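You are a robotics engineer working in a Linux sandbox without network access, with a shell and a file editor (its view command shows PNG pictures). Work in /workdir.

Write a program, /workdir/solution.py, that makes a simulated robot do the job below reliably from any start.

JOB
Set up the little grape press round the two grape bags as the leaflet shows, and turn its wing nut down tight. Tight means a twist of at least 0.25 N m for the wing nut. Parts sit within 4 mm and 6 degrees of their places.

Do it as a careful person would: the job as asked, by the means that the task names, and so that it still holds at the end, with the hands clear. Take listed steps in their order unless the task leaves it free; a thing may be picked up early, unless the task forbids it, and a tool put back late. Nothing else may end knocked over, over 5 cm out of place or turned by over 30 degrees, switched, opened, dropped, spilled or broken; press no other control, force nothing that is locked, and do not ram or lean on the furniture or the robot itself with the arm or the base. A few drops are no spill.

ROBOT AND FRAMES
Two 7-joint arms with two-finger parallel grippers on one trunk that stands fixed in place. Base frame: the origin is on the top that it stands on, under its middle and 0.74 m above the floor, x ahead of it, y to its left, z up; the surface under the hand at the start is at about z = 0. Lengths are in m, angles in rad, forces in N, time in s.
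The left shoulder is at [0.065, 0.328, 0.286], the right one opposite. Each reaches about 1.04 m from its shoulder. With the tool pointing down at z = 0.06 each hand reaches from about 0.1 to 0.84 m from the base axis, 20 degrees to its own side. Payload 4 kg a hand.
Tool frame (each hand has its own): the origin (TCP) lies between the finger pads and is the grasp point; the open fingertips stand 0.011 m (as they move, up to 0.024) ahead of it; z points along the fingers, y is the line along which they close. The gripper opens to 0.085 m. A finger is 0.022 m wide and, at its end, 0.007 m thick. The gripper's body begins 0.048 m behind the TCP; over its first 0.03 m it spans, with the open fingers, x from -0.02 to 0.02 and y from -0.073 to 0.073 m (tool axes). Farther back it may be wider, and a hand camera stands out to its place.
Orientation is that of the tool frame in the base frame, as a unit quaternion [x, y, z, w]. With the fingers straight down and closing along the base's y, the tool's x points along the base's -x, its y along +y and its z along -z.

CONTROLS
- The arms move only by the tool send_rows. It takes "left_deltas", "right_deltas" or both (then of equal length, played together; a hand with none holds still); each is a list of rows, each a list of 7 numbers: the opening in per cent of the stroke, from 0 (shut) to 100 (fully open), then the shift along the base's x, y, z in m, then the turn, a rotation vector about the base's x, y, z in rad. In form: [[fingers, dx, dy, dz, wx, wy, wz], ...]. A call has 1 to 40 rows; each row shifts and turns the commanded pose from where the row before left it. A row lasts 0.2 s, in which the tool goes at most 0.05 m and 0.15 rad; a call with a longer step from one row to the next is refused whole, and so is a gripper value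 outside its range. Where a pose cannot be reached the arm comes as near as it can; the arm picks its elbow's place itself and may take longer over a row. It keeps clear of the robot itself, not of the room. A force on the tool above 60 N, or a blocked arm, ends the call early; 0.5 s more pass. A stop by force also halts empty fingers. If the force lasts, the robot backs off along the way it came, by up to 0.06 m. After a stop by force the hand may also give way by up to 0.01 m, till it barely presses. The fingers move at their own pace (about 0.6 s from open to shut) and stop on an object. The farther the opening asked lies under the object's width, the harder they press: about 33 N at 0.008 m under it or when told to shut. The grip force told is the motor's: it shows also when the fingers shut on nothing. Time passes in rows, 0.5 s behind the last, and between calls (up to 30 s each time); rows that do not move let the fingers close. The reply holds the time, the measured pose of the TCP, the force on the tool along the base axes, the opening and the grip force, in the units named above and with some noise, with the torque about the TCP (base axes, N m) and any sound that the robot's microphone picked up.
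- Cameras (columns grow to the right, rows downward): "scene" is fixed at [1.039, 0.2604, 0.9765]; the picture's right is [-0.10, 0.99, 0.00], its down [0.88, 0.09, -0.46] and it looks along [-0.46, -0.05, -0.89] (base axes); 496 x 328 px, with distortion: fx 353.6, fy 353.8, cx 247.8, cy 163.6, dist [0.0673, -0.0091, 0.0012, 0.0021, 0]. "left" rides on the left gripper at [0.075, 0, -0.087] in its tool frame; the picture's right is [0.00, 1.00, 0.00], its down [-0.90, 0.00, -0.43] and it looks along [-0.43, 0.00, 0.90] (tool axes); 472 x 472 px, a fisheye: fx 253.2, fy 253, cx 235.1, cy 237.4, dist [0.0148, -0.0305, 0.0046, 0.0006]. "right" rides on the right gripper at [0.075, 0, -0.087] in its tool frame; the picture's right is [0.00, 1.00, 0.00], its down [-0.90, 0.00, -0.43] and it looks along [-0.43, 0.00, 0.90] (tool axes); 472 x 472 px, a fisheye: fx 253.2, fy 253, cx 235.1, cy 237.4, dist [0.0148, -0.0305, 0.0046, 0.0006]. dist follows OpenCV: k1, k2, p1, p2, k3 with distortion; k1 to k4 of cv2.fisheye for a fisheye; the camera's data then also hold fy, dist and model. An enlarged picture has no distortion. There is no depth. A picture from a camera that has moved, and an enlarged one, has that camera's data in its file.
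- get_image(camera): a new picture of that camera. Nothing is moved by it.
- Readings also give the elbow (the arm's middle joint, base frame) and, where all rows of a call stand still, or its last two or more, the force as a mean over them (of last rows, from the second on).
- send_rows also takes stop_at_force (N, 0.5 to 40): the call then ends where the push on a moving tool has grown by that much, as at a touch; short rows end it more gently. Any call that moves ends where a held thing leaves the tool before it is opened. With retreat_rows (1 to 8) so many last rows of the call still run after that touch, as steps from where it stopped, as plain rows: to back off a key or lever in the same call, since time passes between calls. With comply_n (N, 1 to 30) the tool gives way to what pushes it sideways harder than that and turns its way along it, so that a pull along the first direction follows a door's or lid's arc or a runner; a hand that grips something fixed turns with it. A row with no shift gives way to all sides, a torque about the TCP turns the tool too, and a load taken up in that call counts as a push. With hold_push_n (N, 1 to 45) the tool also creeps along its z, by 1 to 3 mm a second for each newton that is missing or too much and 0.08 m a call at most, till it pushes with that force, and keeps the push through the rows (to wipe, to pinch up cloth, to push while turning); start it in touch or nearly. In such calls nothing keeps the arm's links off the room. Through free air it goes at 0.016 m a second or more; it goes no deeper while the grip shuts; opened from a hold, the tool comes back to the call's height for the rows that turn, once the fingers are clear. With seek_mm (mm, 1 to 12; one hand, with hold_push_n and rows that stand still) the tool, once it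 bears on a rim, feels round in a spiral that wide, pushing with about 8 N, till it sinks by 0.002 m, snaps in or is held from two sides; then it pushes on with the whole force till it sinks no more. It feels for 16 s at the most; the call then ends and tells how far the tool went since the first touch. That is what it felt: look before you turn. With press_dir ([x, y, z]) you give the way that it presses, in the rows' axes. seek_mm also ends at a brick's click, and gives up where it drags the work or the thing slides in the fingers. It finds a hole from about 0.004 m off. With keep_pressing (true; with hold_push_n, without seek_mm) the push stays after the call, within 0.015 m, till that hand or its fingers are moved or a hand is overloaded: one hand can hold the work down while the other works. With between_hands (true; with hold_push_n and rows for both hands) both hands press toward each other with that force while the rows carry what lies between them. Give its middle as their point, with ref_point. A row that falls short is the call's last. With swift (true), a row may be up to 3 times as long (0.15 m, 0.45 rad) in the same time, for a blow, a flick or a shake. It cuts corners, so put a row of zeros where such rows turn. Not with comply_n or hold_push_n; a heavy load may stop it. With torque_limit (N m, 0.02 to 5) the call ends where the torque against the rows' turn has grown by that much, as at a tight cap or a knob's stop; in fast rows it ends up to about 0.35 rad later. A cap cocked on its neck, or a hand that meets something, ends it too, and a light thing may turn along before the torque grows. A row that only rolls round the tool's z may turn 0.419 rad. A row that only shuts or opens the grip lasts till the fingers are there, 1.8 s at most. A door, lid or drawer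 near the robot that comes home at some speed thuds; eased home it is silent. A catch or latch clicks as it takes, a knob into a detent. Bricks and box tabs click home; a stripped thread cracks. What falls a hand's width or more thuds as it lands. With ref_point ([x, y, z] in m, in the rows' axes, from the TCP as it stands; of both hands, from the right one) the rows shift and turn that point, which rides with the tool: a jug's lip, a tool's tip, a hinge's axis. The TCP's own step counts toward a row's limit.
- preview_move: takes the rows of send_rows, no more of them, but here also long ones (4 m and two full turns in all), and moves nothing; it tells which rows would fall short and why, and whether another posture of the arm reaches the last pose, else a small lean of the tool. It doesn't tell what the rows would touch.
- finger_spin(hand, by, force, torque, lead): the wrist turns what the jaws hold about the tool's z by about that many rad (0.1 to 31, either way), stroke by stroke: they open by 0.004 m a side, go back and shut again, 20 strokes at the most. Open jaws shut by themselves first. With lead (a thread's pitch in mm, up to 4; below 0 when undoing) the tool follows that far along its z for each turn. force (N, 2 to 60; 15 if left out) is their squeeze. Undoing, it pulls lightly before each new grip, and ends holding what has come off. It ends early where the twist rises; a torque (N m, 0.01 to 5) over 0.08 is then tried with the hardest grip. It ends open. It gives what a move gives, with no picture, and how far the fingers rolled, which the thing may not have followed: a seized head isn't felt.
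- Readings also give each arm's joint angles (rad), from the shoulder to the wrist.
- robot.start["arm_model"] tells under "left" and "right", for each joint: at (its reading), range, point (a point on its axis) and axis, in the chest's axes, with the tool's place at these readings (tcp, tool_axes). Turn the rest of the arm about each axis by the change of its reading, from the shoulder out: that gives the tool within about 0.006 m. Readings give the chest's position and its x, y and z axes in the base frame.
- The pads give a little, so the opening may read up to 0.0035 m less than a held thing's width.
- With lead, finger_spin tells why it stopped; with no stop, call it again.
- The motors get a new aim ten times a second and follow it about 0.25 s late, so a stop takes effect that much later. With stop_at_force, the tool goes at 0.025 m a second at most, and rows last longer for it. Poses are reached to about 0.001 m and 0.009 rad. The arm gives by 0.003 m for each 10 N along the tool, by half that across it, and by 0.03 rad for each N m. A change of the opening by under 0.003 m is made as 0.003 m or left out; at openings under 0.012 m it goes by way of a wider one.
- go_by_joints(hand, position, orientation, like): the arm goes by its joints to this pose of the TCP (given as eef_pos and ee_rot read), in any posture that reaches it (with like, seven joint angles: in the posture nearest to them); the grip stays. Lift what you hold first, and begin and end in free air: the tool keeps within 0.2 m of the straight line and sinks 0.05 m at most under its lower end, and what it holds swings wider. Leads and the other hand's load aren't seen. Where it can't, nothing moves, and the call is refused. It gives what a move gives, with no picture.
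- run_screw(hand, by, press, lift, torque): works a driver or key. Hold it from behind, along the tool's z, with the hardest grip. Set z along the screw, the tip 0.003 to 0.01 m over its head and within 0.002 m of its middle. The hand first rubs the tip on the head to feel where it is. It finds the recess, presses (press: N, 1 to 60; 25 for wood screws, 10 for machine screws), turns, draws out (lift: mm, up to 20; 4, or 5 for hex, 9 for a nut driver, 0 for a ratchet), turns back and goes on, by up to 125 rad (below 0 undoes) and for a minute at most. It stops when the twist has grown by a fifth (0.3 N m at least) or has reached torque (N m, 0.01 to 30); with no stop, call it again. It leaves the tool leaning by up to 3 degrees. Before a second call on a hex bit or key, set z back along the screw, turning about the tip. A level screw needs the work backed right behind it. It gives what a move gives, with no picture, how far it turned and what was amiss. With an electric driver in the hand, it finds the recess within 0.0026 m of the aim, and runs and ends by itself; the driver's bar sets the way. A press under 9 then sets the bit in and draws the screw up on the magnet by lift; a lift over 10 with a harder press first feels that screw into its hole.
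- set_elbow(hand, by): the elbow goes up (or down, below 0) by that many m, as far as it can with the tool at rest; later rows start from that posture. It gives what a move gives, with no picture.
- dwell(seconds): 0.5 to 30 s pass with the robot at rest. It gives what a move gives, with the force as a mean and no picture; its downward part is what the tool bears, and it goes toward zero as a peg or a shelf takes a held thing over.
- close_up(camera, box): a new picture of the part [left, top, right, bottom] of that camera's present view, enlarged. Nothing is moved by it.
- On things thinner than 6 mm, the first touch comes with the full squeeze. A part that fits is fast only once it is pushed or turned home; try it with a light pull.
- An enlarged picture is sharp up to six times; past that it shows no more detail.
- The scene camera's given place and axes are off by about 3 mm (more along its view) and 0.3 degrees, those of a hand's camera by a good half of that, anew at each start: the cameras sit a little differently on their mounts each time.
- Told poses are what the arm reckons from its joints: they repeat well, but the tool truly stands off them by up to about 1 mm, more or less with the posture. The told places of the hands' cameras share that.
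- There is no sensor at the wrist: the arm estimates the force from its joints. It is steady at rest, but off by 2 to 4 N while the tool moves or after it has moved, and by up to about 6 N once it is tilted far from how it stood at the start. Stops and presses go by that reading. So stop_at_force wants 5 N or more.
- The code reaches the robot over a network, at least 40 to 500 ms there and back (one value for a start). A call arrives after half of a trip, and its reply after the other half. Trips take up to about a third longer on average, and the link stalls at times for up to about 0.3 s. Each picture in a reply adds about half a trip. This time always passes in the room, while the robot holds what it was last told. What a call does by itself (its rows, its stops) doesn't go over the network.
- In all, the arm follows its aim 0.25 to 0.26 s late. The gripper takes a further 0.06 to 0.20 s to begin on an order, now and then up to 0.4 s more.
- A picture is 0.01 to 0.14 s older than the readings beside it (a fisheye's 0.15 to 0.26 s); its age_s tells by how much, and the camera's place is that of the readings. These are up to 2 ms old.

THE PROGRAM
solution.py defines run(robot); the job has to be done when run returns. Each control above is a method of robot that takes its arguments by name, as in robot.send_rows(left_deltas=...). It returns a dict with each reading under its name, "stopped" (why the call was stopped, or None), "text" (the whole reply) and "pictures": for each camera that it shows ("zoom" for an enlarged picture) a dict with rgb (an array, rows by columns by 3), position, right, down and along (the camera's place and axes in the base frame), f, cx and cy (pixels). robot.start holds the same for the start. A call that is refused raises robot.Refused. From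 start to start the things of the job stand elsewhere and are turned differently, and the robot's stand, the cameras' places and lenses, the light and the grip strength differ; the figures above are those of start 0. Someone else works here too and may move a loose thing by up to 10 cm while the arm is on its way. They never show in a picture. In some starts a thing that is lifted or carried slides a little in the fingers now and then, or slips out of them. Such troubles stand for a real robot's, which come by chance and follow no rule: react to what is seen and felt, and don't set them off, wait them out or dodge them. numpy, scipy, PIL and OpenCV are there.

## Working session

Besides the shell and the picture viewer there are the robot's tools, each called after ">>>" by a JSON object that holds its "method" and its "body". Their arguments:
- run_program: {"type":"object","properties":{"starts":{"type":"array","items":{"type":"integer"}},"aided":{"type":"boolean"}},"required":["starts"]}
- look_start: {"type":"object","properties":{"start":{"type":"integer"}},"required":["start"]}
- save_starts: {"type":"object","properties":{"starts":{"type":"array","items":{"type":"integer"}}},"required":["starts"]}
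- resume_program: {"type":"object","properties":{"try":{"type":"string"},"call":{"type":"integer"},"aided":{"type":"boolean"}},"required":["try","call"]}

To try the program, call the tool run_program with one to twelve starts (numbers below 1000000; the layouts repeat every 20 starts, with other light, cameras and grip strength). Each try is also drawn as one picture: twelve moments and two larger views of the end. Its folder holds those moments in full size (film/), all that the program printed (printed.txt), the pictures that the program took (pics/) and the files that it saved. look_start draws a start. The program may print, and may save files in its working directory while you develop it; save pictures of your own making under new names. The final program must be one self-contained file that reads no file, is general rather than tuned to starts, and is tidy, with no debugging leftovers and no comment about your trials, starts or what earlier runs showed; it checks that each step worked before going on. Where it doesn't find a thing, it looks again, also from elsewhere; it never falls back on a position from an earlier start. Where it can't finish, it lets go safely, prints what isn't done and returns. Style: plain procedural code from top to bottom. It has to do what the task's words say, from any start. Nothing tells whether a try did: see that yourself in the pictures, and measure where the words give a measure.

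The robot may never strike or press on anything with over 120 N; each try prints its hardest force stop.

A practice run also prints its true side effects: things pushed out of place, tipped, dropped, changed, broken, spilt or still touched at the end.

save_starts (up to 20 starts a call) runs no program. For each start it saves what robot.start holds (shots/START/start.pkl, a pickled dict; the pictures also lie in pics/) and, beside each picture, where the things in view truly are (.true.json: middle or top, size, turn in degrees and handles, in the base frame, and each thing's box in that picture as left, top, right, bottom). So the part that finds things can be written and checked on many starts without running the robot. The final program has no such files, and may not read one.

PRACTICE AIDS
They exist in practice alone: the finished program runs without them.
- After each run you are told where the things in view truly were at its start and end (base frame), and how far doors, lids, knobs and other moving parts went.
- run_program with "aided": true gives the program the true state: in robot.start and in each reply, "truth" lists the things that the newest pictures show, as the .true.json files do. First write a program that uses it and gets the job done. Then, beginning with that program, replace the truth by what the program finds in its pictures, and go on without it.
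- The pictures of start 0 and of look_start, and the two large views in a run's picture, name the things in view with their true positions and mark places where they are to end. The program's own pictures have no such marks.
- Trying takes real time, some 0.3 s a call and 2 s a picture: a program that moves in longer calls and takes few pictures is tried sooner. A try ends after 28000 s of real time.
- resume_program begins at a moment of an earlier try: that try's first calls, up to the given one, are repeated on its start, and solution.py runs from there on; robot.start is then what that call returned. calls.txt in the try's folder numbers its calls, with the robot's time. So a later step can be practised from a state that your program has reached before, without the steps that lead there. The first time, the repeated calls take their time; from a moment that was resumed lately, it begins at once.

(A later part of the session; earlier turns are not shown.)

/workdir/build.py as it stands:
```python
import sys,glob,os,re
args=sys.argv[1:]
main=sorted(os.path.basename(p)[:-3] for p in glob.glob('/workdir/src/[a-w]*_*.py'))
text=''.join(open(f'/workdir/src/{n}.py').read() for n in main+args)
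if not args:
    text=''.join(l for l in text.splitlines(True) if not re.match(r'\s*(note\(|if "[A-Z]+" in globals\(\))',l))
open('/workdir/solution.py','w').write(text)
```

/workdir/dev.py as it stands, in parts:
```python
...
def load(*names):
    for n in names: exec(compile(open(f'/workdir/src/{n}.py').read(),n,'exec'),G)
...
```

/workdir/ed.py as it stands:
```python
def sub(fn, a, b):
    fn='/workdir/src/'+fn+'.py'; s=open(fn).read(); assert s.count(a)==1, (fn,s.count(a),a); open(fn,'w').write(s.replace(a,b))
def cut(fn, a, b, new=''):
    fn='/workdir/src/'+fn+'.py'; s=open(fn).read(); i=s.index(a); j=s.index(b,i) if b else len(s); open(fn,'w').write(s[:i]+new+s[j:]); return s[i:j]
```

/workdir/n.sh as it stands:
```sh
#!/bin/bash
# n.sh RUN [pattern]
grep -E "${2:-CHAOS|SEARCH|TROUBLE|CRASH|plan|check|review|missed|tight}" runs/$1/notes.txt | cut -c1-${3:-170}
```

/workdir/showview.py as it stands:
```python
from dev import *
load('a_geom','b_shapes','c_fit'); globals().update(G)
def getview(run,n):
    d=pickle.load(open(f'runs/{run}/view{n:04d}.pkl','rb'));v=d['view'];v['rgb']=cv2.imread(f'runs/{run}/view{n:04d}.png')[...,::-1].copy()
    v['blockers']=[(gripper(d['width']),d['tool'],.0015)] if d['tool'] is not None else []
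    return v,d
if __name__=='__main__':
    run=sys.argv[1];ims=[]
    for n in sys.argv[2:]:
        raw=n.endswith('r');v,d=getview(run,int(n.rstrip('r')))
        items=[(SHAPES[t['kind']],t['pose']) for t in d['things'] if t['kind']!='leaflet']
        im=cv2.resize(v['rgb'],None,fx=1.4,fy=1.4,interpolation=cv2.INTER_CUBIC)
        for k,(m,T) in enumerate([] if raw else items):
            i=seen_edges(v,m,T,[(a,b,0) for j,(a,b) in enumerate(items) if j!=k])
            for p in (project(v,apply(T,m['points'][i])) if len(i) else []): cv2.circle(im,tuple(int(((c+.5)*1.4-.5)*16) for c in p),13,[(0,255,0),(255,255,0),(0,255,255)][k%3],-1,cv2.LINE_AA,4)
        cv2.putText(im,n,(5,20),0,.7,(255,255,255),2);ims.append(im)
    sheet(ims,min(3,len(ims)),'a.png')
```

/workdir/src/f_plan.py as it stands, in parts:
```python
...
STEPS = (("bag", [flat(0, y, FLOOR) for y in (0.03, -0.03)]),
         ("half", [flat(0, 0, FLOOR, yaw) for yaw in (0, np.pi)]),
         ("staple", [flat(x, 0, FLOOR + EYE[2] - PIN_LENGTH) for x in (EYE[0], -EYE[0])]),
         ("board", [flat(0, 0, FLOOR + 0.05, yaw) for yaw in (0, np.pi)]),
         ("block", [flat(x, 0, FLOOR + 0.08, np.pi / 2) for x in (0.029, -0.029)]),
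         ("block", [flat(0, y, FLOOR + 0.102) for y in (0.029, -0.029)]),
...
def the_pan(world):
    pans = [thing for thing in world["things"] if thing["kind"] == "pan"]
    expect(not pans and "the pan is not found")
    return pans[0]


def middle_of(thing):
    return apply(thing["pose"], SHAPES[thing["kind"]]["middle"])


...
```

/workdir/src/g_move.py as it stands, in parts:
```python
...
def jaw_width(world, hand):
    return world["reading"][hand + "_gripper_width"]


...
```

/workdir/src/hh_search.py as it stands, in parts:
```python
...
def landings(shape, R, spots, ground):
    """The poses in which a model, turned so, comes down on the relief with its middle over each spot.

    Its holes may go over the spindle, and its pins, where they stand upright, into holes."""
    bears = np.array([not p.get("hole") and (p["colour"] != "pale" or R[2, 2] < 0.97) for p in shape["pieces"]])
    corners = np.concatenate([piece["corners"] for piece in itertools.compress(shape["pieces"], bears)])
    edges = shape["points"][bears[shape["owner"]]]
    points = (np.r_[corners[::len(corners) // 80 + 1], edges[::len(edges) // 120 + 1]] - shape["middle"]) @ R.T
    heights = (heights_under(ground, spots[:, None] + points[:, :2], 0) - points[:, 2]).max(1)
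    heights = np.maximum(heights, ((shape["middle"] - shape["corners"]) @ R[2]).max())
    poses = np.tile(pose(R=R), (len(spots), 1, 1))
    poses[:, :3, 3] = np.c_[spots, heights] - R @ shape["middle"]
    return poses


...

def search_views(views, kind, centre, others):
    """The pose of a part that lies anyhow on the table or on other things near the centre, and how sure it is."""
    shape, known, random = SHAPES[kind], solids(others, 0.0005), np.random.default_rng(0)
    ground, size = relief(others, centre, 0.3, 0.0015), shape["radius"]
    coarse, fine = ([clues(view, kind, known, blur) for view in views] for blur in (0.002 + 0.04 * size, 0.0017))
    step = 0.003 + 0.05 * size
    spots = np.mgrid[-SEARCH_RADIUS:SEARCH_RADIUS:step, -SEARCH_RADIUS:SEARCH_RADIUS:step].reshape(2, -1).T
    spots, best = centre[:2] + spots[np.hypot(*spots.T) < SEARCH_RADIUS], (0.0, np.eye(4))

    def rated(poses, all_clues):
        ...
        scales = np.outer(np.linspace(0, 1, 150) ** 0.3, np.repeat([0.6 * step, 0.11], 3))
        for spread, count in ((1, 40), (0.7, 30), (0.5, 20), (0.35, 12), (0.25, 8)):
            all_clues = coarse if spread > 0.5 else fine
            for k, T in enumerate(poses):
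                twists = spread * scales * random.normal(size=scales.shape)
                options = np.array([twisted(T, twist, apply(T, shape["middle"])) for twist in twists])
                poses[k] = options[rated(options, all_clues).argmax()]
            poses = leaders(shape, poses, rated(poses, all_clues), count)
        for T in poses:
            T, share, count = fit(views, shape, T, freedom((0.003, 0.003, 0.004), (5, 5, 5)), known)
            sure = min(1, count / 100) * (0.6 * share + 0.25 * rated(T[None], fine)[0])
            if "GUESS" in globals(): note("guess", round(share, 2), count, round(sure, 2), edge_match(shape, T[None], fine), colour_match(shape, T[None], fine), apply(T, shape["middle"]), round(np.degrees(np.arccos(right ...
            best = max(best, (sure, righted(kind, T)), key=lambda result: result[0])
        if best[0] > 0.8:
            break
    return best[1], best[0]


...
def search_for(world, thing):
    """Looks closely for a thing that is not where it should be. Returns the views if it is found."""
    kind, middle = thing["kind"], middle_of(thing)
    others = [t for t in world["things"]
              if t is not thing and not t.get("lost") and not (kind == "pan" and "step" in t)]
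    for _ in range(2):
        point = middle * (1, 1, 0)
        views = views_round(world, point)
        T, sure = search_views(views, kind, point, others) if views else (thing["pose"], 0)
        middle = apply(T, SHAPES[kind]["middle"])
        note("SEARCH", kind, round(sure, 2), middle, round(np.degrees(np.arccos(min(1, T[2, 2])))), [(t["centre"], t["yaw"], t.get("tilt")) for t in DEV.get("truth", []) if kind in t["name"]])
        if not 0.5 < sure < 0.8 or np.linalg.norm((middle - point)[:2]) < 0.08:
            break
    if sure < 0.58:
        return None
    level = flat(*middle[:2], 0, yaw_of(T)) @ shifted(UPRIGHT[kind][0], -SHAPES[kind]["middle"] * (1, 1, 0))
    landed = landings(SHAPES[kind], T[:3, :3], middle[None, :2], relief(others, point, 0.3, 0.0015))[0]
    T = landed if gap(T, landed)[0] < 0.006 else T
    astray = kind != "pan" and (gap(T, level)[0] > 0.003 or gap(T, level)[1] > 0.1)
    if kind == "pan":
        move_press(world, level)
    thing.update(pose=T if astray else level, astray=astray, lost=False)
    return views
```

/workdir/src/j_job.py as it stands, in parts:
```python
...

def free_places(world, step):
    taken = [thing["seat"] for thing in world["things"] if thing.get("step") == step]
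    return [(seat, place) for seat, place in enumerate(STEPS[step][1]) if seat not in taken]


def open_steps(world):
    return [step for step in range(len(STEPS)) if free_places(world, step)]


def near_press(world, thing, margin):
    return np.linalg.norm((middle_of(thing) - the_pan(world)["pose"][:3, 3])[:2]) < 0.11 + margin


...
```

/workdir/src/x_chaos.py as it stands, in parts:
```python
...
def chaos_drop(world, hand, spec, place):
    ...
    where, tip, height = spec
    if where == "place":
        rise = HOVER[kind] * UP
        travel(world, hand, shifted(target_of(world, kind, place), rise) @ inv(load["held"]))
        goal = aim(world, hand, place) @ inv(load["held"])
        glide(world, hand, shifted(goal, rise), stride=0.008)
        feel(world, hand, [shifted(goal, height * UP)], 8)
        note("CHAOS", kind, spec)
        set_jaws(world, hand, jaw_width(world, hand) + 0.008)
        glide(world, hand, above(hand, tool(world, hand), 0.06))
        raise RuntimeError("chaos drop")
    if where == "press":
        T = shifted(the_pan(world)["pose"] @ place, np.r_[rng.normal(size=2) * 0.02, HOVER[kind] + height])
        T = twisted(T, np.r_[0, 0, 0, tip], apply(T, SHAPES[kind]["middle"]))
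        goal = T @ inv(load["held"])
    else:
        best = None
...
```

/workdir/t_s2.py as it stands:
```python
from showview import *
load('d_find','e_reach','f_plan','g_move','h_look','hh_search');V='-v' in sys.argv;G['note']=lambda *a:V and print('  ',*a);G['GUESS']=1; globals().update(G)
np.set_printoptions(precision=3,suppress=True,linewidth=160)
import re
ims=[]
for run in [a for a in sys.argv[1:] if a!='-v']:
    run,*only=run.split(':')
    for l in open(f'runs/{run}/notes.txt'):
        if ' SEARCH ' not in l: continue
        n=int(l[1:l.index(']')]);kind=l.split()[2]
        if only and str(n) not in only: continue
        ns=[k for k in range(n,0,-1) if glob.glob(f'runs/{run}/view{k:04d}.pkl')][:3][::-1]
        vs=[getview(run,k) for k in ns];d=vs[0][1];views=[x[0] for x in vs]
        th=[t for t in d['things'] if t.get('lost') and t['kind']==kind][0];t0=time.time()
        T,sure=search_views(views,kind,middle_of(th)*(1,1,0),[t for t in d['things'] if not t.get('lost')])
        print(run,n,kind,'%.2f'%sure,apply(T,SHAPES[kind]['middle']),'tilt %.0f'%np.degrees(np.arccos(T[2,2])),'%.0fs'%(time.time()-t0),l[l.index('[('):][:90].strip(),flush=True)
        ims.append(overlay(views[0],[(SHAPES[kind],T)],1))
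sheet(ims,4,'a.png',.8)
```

```bash
cd /workdir && ./n.sh 029_start120 "CHAOS|SEARCH|TROUBLE|CRASH|plan|review|load" 250; echo; ./n.sh 029_start121 "CHAOS|SEARCH|TROUBLE|CRASH|review" 250;echo; ./n.sh 029_start122 "CHAOS|SEARCH|TROUBLE|CRASH|review|plan" 200
```

```text
[36] plan bag left 1.8 [0.649, 0.177, 0.0] 0.062 [-0.179, 0.526, 0.061, 0.0, -0.209, -0.515] False
[45] load bag 0.98 0 30 [8.319, 10.826] [1.221, 0.931, 12.745] [-0.113, -30.837, -0.013] w 0.029
[49] load bag 0.98 0 1 [-0.967, 1.116] [-0.574, 0.306, -0.392] [-0.008, -0.914, 0.161] w 0.029
[51] CHAOS bag ('place', 0, 0.02)
[53] TROUBLE chaos drop  [0.361, 0.151, 0.169]
[63] SEARCH bag 0.86 [0.38, 0.224, 0.063] 74 [([0.287, -0.071, 0.025], 128.0, 0), ([0.38, 0.225, 0.064], -142.0, 74)]
[63] TROUBLE the bag cannot be gripped where it lies  [0.392, 0.185, 0.276]
[71] SEARCH bag 0.89 [0.38, 0.225, 0.063] 75 [([0.287, -0.071, 0.025], 128.0, 0), ([0.38, 0.225, 0.064], -142.0, 74)]
[71] TROUBLE the bag cannot be gripped where it lies  [0.38, 0.224, 0.276]
[79] SEARCH bag 0.88 [0.38, 0.224, 0.063] 75 [([0.287, -0.071, 0.025], 128.0, 0), ([0.38, 0.225, 0.064], -142.0, 74)]
[105] SEARCH bag 0.94 [0.285, -0.071, 0.023] 2 [([0.287, -0.071, 0.025], 128.0, 0), ([0.38, 0.225, 0.064], -142.0, 74)]
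[105] TROUBLE the bag cannot be gripped where it lies  [0.289, -0.072, 0.276]
[115] SEARCH bag 0.87 [0.38, 0.224, 0.063] 75 [([0.287, -0.071, 0.025], 128.0, 0), ([0.38, 0.225, 0.064], -142.0, 74)]
[115] TROUBLE the bag cannot be gripped where it lies  [0.38, 0.225, 0.276]
[123] SEARCH bag 0.89 [0.38, 0.224, 0.063] 75 [([0.287, -0.071, 0.025], 128.0, 0), ([0.38, 0.225, 0.064], -142.0, 74)]

[50] CHAOS bag ('place', 0, 0.02)
[52] TROUBLE chaos drop  [0.403, 0.16, 0.164]
[63] SEARCH bag 0.82 [0.392, 0.141, 0.065] 1 [([0.392, 0.14, 0.065], -121.0, 0), ([0.536, 0.329, 0.025], 130.0, 0)]
[136] CHAOS half ('place', 0, 0.02)
[138] TROUBLE chaos drop  [0.346, 0.14, 0.23]
[148] SEARCH half 0.65 [0.379, 0.141, 0.089] 0 [([0.379, 0.14, 0.09], 57.0, 0), ([0.446, 0.1, 0.09], -123.0, 0)]
[148] review bag 0.84 0.85 342 1.119
[148] review bag 0.76 0.83 313 2.948
[148] review half 0.83 0.84 2058 2.615
[215] CHAOS staple ('place', 0, 0.02)
[217] TROUBLE chaos drop  [0.365, 0.044, 0.244]
[227] SEARCH staple 0.68 [0.368, 0.049, 0.128] 0 [([0.368, 0.048, 0.128], 60.0, 0), ([0.457, 0.192, 0.128], 60.0, 0)]
[227] review bag 0.84 0.86 273 1.082
[227] review bag 0.79 0.8 308 1.138
[227] review half 0.83 0.83 2321 0.816
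[227] review half 0.76 0.77 2202 1.128
[227] review staple 0.73 0.82 161 2.126
[262] CHAOS board ('place', 0, 0.03)
[264] TROUBLE chaos drop  [0.428, 0.089, 0.221]
[272] SEARCH board 0.52 [0.441, 0.107, 0.162] 97 [([0.44, 0.103, 0.105], -119.0, 0), ([0.385, 0.136, 0.105], 59.0, 0)]
[307] TROUBLE no board is found  [0.212, 0.721, 0.396]
[342] TROUBLE no board is found  [0.212, 0.721, 0.396]
[377] TROUBLE no board is found  [0.212, 0.721, 0.396]
[420] SEARCH board 0.37 [0.554, -0.069, 0.041] 41 [([0.44, 0.103, 0.105], -119.0, 0), ([0.385, 0.136, 0.105], 59.0, 0)]
[420] TROUBLE no board is found  [0.616, -0.142, 0.276]
[464] SEARCH board 0.4 [0.548, -0.07, 0.057] 96 [([0.44, 0.103, 0.105], -119.0, 0), ([0.385, 0.136, 0.105], 59.0, 0)]

[36] plan bag right 1.6 [0.269, 0.096, 0.0] 0.062 [1.073, 0.385, 0.058, 0.0, -0.209, 0.216] False
[51] CHAOS bag ('place', 0, 0.02)
[53] TROUBLE chaos drop  [0.265, 0.258, 0.158]
[64] SEARCH bag 0.82 [0.261, 0.282, 0.064] 1 [([0.262, 0.282, 0.065], 90.0, 0), ([0.379, 0.534, 0.025], 14.0, 0)]
[64] plan bag right 1.6 [0.261, 0.283, 0.041] 0.062 [1.194, 0.555, 0.097, 0.008, -0.224, 0.383] False
[86] plan bag left 3.2 [0.377, 0.535, 0.0] 0.062 [0.51, 0.467, 0.064, 0.0, 0.209, -0.259] False
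[107] plan half left 1.0 [0.067, 0.075, 0.0] 0.03 [-1.399, 0.37, 0.117, 0.0, 0.314, -0.3] False
[126] plan half right 3.2 [0.194, 0.526, 0.0] 0.04 [1.364, 0.667, 0.068, 0.0, -0.628, 0.574] False
[143] CHAOS half ('place', 0, 0.02)
[145] TROUBLE chaos drop  [0.238, 0.249, 0.224]
[156] SEARCH half 0.73 [0.253, 0.287, 0.088] 1 [([0.332, 0.296, 0.09], -84.0, 0), ([0.254, 0.287, 0.09], 96.0, 0)]
[156] review bag 0.95 0.96 324 1.78
[156] review bag 0.91 0.91 361 1.797
[156] review half 0.91 0.91 2051 1.291
[156] plan staple left 1.1 [0.482, 0.341, 0.004] 0.054 [0.013, 0.524, 0.078, 0.0, 0.314, -0.055] False
[175] plan staple left 1.0 [0.482, 0.258, 0.004] 0.054 [-0.15, 0.56, 0.063, 0.0, 0.419, 0.065] False
[189] CHAOS staple ('place', 0, 0.02)
[191] TROUBLE chaos drop  [0.284, 0.381, 0.241]
[201] SEARCH staple 0.76 [0.283, 0.376, 0.127] 1 [([0.284, 0.376, 0.128], -84.0, 0), ([0.302, 0.207, 0.128], 96.0, 0)]
[201] review bag 0.9 0.9 276 1.613
[201] review bag 0.87 0.89 300 0.847
[201] review half 0.9 0.9 2382 2.216
[201] review half 0.9 0.89 2136 1.893
[201] review staple 0.99 0.99 144 1.806
[201] plan board left 3.6 [0.415, 0.662, 0.0] 0.04 [0.839, 0.529, 0.066, 0.0, 0.105, 0.27] False
[221] plan board left 6.4 [0.26, -0.068, 0.0] 0.04 [-0.973, 0.423, 0.063, 0.0, -0.105, -0.769] False
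[229] TROUBLE stopped in row 6 (left hand): the held thing left the tool; the commanded pose is now the measured one  [0.293, -0.052, 0.067]
[239] SEARCH board 0.9 [0.294, -0.07, 0.015] 1 [([0.293, -0.07, 0.015], -99.0, 0), ([0.325, 0.295, 0.105], -85.0, 0)]
[239] plan board left 6.4 [0.262, -0.065, 0.0] 0.04 [-0.966, 0.42, 0.063, 0.0, -0.105, -0.763] False
[255] CHAOS board ('place', 0, 0.03)
[257] TROUBLE chaos drop  [0.266, 0.266, 0.222]
[265] SEARCH board 0.78 [0.259, 0.287, 0.105] 1 [([0.26, 0.287, 0.105], 97.0, 0), ([0.325, 0.295, 0.105], -85.0, 0)]
[265] review bag 0.0 0.0 0 0.0
[265] review bag 0.0 0.0 0 0.0
[265] review half 0.9 0.9 1379 0.729
[265] review half 0.87 0.87 1632 2.318
[265] review staple 0.87 0.87 325 0.645
[265] review staple 0.9 0.9 299 1.758
[265] review board 0.87 0.88 936 0.621
[265] plan block left 3.5 [0.404, -0.064, 0.0] 0.042 [-0.69, 0.538, 0.051, 0.0, 0.209, 1.317] False
[284] plan block left 3.8 [0.426, 0.085, 0.0] 0.042 [-0.7, 0.458, 0.05, 0.0, 0.105, -1.17] False
[303] plan block left 1.5 [0.505, 0.444, 0.0] 0.042 [0.14, 0.43, 0.05, 0.0, 0.105, -2.053] False
[311] TROUBLE stopped in row 6 (left hand): the held thing left the tool; the commanded pose is now the measured one  [0.495, 0.419, 0.053]
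[319] SEARCH block 0.89 [0.503, 0.442, 0.011] 1 [([0.289, 0.321, 0.131], 6.0, 0), ([0.295, 0.264, 0.131], 5.0, 0), ([0.504, 0.442, 0.011], -110.0, 0), ([0.503, 0.678, 0.011], -36.0, 0)]
[319] plan block left 1.5 [0.503, 0.442, 0.0] 0.042 [0.136, 0.428, 0.05, 0.0, 0.105, -2.047] False
[333] CHAOS block ('place', 0, 0.015)
[335] TROUBLE chaos drop  [0.324, 0.269, 0.244]
[343] SEARCH block 0.79 [0.322, 0.296, 0.153] 1 [([0.289, 0.321, 0.131], 6.0, 0), ([0.295, 0.264, 0.131], 5.0, 0), ([0.322, 0.295, 0.153], -84.0, 0), ([0.503, 0.678, 0.011], -36.0, 0)]
[343] review bag 0.0 0.0 0 0.0
[343] review bag 0.0 0.0 0 0.0
[343] review half 0.9 0.9 1442 0.5
[343] review half 0.89 0.9 1164 2.142
[343] review staple 0.92 0.9 243 1.639
[343] review staple 0.98 1.0 333 1.185
[343] review board 0.91 0.93 472 1.146
[343] review board 0.87 0.86 327 0.55
[343] review block 0.97 0.98 296 1.15
[343] review block 0.95 0.96 329 1.201
[343] plan block left 2.0 [0.502, 0.679, 0.0] 0.042 [0.565, 0.583, 0.05, 0.0, 0.105, -1.198] False
[362] plan plate left 0.2 [0.142, -0.13, 0.0] 0.056 [-1.394, 0.467, 0.056, 0.0, 0.0, -0.188] False
[376] CHAOS plate ('place', 0, 0.03)
[378] TROUBLE chaos drop  [0.294, 0.293, 0.286]
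[388] SEARCH plate 0.81 [0.292, 0.293, 0.177] 0 [([0.293, 0.293, 0.177], 72.0, 0)]
[388] review bag 0.0 0.0 0 0.0
[388] review bag 0.0 0.0 0 0.0
[388] review half 0.89 0.89 1203 0.856
[388] review half 0.88 0.88 1172 1.656
[388] review staple 0.96 0.96 335 1.455
[388] review staple 0.92 0.93 349 1.14
[388] review board 0.89 0.98 198 1.725
[388] review board 0.88 0.89 306 0.981
[388] review block 0.93 0.91 57 1.069
[388] review block 0.96 0.95 93 1.278
[388] review block 0.89 0.9 211 1.146
[388] review block 0.94 0.94 187 1.345
[388] plan nut left 0.0 [0.21, 0.739, 0.0] 0.054 [1.22, 0.436, 0.053, 0.0, 0.0, -1.733] False
[402] CHAOS nut ('place', 0, 0.004)
[404] TROUBLE chaos drop  [0.293, 0.293, 0.294]
[412] SEARCH nut 0.83 [0.292, 0.292, 0.217] 0 [([0.293, 0.292, 0.218], -84.0, 0)]
[412] review bag 0.0 0.0 0 0.0
[412] review bag 0.0 0.0 0 0.0
[412] review half 0.89 0.89 1154 1.021
[412] review half 0.89 0.9 1161 1.383
[412] review staple 0.93 0.91 310 1.041
[412] review staple 0.89 0.93 328 2.385
[412] review board 0.92 0.93 226 1.286
[412] review board 0.9 0.92 338 0.573
[412] review block 1.0 0.95 55 0.931
[412] review block 0.99 0.97 89 1.072
[412] review block 0.93 0.92 214 0.73
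[412] review block 0.96 0.97 166 0.816
[412] review plate 0.8 0.81 650 0.687
[412] plan nut left 0.0 [0.293, 0.292, 0.201] 0.054 [-0.155, 0.235, 0.254, 0.002, -0.005, -1.317] False
```

```bash
cd /workdir && cat t_drops.py; for r in runs/0[12]*; do [ -f $r/notes.txt ] && grep -B60 -E "left the tool|has left the fingers" $r/notes.txt | grep -E " plan |left the tool|has left the fingers|CHAOS" | awk -v r=${r#runs/} '/ plan /{k=$3;n=$1} /CHAOS/{k=k"*"} /TROUBLE/{print r,k,n,$1,$(NF-2),$(NF-1),$NF}'; done; ls runs | wc -l; for r in runs/0[12]*; do [ -f $r/notes.txt ] && grep -c " plan " $r/notes.txt; done | awk '{s+=$1;n++} END{print s,n}'
```

```text
import glob,re,json
for f in sorted(glob.glob('runs/*/notes.txt')):
    L=open(f).read().split('\n');plan=None
    for i,l in enumerate(L):
        if ' plan ' in l: plan=l
        if 'TROUBLE' in l and ('left the tool' in l or 'has left the fingers' in l) and plan:
            n=lambda s:int(s[1:s.index(']')])
            print(f[5:-10],plan.split()[2],n(l)-n(plan),re.search(r'\[[-\d., ]+\]',plan[6:]).group(0),re.search(r'row \d+|$',l).group(0),l[l.rindex('['):] if l.endswith(']') else '')
019_start23 bag [35] [43] [0.589, 0.233, 0.084]
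019_start23 bag [35] [45] [0.589, 0.233, 0.084]
019_start23 bag [111] [120] [0.273, 0.016, 0.081]
019_start23 half [188] [198] [0.418, 0.347, 0.147]
019_start29 half [95] [106] [0.628, 0.298, 0.146]
019_start30 bag [36] [46] [0.411, -0.131, 0.08]
019_start30 plate [323] [335] [-0.058, -0.204, 0.164]
019_start33 board [153] [163] [0.305, 0.123, 0.079]
022_start13 bag* [59] [71] [0.39, 0.177, 0.12]
022_start4 half* [113] [123] [0.568, 0.397, 0.138]
023_start46 plate [275] [285] [0.255, -0.04, 0.057]
023_start49 plate [270] [278] [0.079, -0.11, 0.057]
023_start54 half [78] [91] [0.317, 0.062, 0.182]
023_start54 block [220] [230] [0.595, 0.171, 0.056]
023_start57 board [154] [162] [0.425, 0.695, 0.066]
023_start57 block [210] [219] [0.559, -0.022, 0.058]
024_start58 board* [179] [189] [0.43, 0.295, 0.077]
024_start58 block [277] [288] [0.679, 0.222, 0.053]
024_start58 half [819] [830] [0.372, 0.049, 0.333]
024_start58 bag [891] [902] [0.339, 0.118, 0.192]
024_start60 block* [296] [306] [0.67, 0.207, 0.058]
025_start63 block* [386] [396] [0.517, 0.351, 0.059]
026_start65 block [255] [265] [0.753, 0.211, 0.052]
026_start70 plate [288] [298] [-0.053, -0.225, 0.06]
026_start75 staple [128] [138] [0.507, 0.458, 0.107]
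028_start104 plate [276] [286] [0.098, -0.119, 0.06]
028_start109 staple [121] [129] [0.581, 0.044, 0.109]
028_start109 plate [457] [467] [0.22, 0.14, 0.058]
028_start109 plate [476] [486] [0.277, -0.012, 0.06]
029_start122 board [221] [229] [0.293, -0.052, 0.067]
029_start122 block [303] [311] [0.495, 0.419, 0.053]
83
775 59
```

```bash
cd /workdir && python t_s2.py 029_start121:272 -v 2>&1 | cut -c1-200; python showview.py 029_start121 268r 270r 272r
```

```text
   guess 0.45 1155 0.48 [0.218] [0.999] [0.457 0.101 0.149] 8
   guess 0.48 1143 0.49 [0.205] [0.991] [0.453 0.093 0.148] 4
   guess 0.47 915 0.46 [0.128] [0.983] [0.436 0.103 0.152] 9
   guess 0.33 1106 0.37 [0.112] [0.991] [0.444 0.104 0.156] 15
   guess 0.43 947 0.43 [0.134] [0.92] [0.43  0.102 0.152] 6
   guess 0.54 942 0.49 [0.118] [0.924] [0.388 0.135 0.119] 13
   guess 0.39 1014 0.4 [0.1] [0.922] [0.408 0.122 0.156] 13
   guess 0.42 1064 0.42 [0.067] [0.974] [0.445 0.114 0.154] 12
   guess 0.43 368 0.48 [0.279] [0.996] [0.44  0.105 0.115] 165
   guess 0.53 748 0.52 [0.237] [0.996] [0.448 0.112 0.14 ] 97
   guess 0.52 923 0.52 [0.255] [0.992] [0.441 0.107 0.162] 97
   guess 0.37 886 0.43 [0.209] [0.995] [0.448 0.107 0.147] 87
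   guess 0.39 756 0.44 [0.238] [0.99] [0.448 0.104 0.141] 85
   guess 0.41 802 0.45 [0.229] [0.988] [0.455 0.114 0.14 ] 83
   guess 0.49 652 0.51 [0.245] [1.] [0.444 0.108 0.151] 97
   guess 0.43 907 0.47 [0.232] [0.996] [0.451 0.107 0.141] 83
029_start121 272 board 0.52 [0.441 0.107 0.162] tilt 97 56s [([0.44, 0.103, 0.105], -119.0, 0), ([0.385, 0.136, 0.105], 59.0, 0)]Traceback (most recent call last):
  File "/workdir/showview.py", line 10, in <module>
    raw=n.endswith('r');v,d=getview(run,int(n.rstrip('r')))
                            ~~~~~~~^^^^^^^^^^^^^^^^^^^^^^^^
  File "/workdir/showview.py", line 4, in getview
    d=pickle.load(open(f'runs/{run}/view{n:04d}.pkl','rb'));v=d['view'];v['rgb']=cv2.imread(f'runs/{run}/view{n:04d}.png')[...,::-1].copy()
                  ~~~~^^^^^^^^^^^^^^^^^^^^^^^^^^^^^^^^^^^^
FileNotFoundError: [Errno 2] No such file or directory: 'runs/029_start121/view0268.pkl'
```

```bash
cd /workdir && python - <<'E'
from ed import *
sub('hh_search','''    Its holes may go over the spindle, and its pins, where they stand upright, into holes."""
    bears = np.array([not p.get("hole") and (p["colour"] != "pale" or R[2, 2] < 0.97) for p in shape["pieces"]])
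''','''    Pins that stand upright may go into holes."""
    bears = np.array([piece["colour"] != "pale" or R[2, 2] < 0.97 for piece in shape["pieces"]])
''')
sub('hh_search','''def search_views(views, kind, centre, others):
    """The pose of a part that lies anyhow on the table or on other things near the centre, and how sure it is."""''','''def search_views(views, kind, centre, others, places):
    """The pose of a part that lies in one of the places, or anyhow near the centre, and how sure it is."""''')
sub('hh_search','''        for T in poses:
            T, share''','''        for T in [*poses, *places]:
            T, share''')
sub('hh_search','''    for _ in range(2):
        point = middle''','''    places = [the_pan(world)["pose"] @ place for step in open_steps(world)[:1] if STEPS[step][0] == kind
              for _, place in free_places(world, step)]
    for _ in range(2):
        point = middle''')
sub('hh_search','search_views(views, kind, point, others) if','search_views(views, kind, point, others, places) if')
a=cut('j_job','def free_places(','def near_press(')
sub('f_plan','def middle_of(thing):',a+'def middle_of(thing):')
sub('x_chaos','jaw_width(world, hand) + 0.008','max(load["width"], jaw_width(world, hand)) + 0.008')
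s=open('t_s2.py').read()
s=s.replace("[t for t in d['things'] if not t.get('lost')])","[t for t in d['things'] if not t.get('lost')],[the_pan(d)['pose']@p for st in open_steps(d)[:1] if STEPS[st][0]==kind for _,p in free_places(d,st)])")
open('t_s2.py','w').write(s)
E
timeout 570 python t_s2.py 029_start121:272 -v 2>&1 | cut -c1-200 | tail -12;  timeout 400 python t_s2.py 029_start122 025_start63:323 029_start121:63:148:227 | cut -c1-150
```

```text
   guess 0.42 1064 0.42 [0.067] [0.974] [0.445 0.114 0.154] 12
   guess 0.92 879 0.8 [0.369] [1.] [0.441 0.103 0.105] 1
   guess 0.43 368 0.48 [0.279] [0.996] [0.44  0.105 0.115] 165
   guess 0.53 748 0.52 [0.237] [0.996] [0.448 0.112 0.14 ] 97
   guess 0.52 923 0.52 [0.255] [0.992] [0.441 0.107 0.162] 97
   guess 0.37 886 0.43 [0.209] [0.995] [0.448 0.107 0.147] 87
   guess 0.39 756 0.44 [0.238] [0.99] [0.448 0.104 0.141] 85
   guess 0.41 802 0.45 [0.229] [0.988] [0.455 0.114 0.14 ] 83
   guess 0.49 652 0.51 [0.245] [1.] [0.444 0.108 0.151] 97
   guess 0.43 907 0.47 [0.232] [0.996] [0.451 0.107 0.141] 83
   guess 0.92 879 0.8 [0.369] [1.] [0.441 0.103 0.105] 1
029_start121 272 board 0.80 [0.441 0.103 0.105] tilt 1 69s [([0.44, 0.103, 0.105], -119.0, 0), ([0.385, 0.136, 0.105], 59.0, 0)]
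029_start122 64 bag 0.82 [0.261 0.282 0.064] tilt 1 5s [([0.262, 0.282, 0.065], 90.0, 0), ([0.379, 0.534, 0.025], 14.0, 0)]
029_start122 156 half 0.74 [0.253 0.287 0.088] tilt 0 61s [([0.332, 0.296, 0.09], -84.0, 0), ([0.254, 0.287, 0.09], 96.0, 0)]
029_start122 201 staple 0.76 [0.283 0.376 0.127] tilt 1 72s [([0.284, 0.376, 0.128], -84.0, 0), ([0.302, 0.207, 0.128], 96.0, 0)]
029_start122 239 board 0.90 [ 0.294 -0.07   0.015] tilt 1 5s [([0.293, -0.07, 0.015], -99.0, 0), ([0.325, 0.295, 0.105], -85.0, 0)]
029_start122 265 board 0.78 [0.259 0.287 0.105] tilt 1 71s [([0.26, 0.287, 0.105], 97.0, 0), ([0.325, 0.295, 0.105], -85.0, 0)]
029_start122 319 block 0.89 [0.503 0.442 0.011] tilt 1 5s [([0.289, 0.321, 0.131], 6.0, 0), ([0.295, 0.264, 0.131], 5.0, 0), ([0.504, 0.442, 0.011],
029_start122 343 block 0.79 [0.322 0.296 0.153] tilt 1 23s [([0.289, 0.321, 0.131], 6.0, 0), ([0.295, 0.264, 0.131], 5.0, 0), ([0.322, 0.295, 0.153],
029_start122 388 plate 0.81 [0.292 0.293 0.177] tilt 0 4s [([0.293, 0.293, 0.177], 72.0, 0)]
029_start122 412 nut 0.83 [0.292 0.292 0.217] tilt 0 4s [([0.293, 0.292, 0.218], -84.0, 0)]
025_start63 323 block 0.77 [0.42  0.202 0.142] tilt 15 21s [([0.358, -0.048, 0.011], 165.0, 0), ([0.219, -0.3, 0.011], -103.0, 0), ([0.42, 0.202, 0.1
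029_start121 63 bag 0.82 [0.392 0.141 0.065] tilt 1 5s [([0.392, 0.14, 0.065], -121.0, 0), ([0.536, 0.329, 0.025], 130.0, 0)]
029_start121 148 half 0.66 [0.379 0.141 0.089] tilt 0 61s [([0.379, 0.14, 0.09], 57.0, 0), ([0.446, 0.1, 0.09], -123.0, 0)]
```

```bash
cd /workdir && python build.py && python lint.py && python build.py x_dev
```

```text
lines 2051 long []
unused top ['run'] twice set()
```

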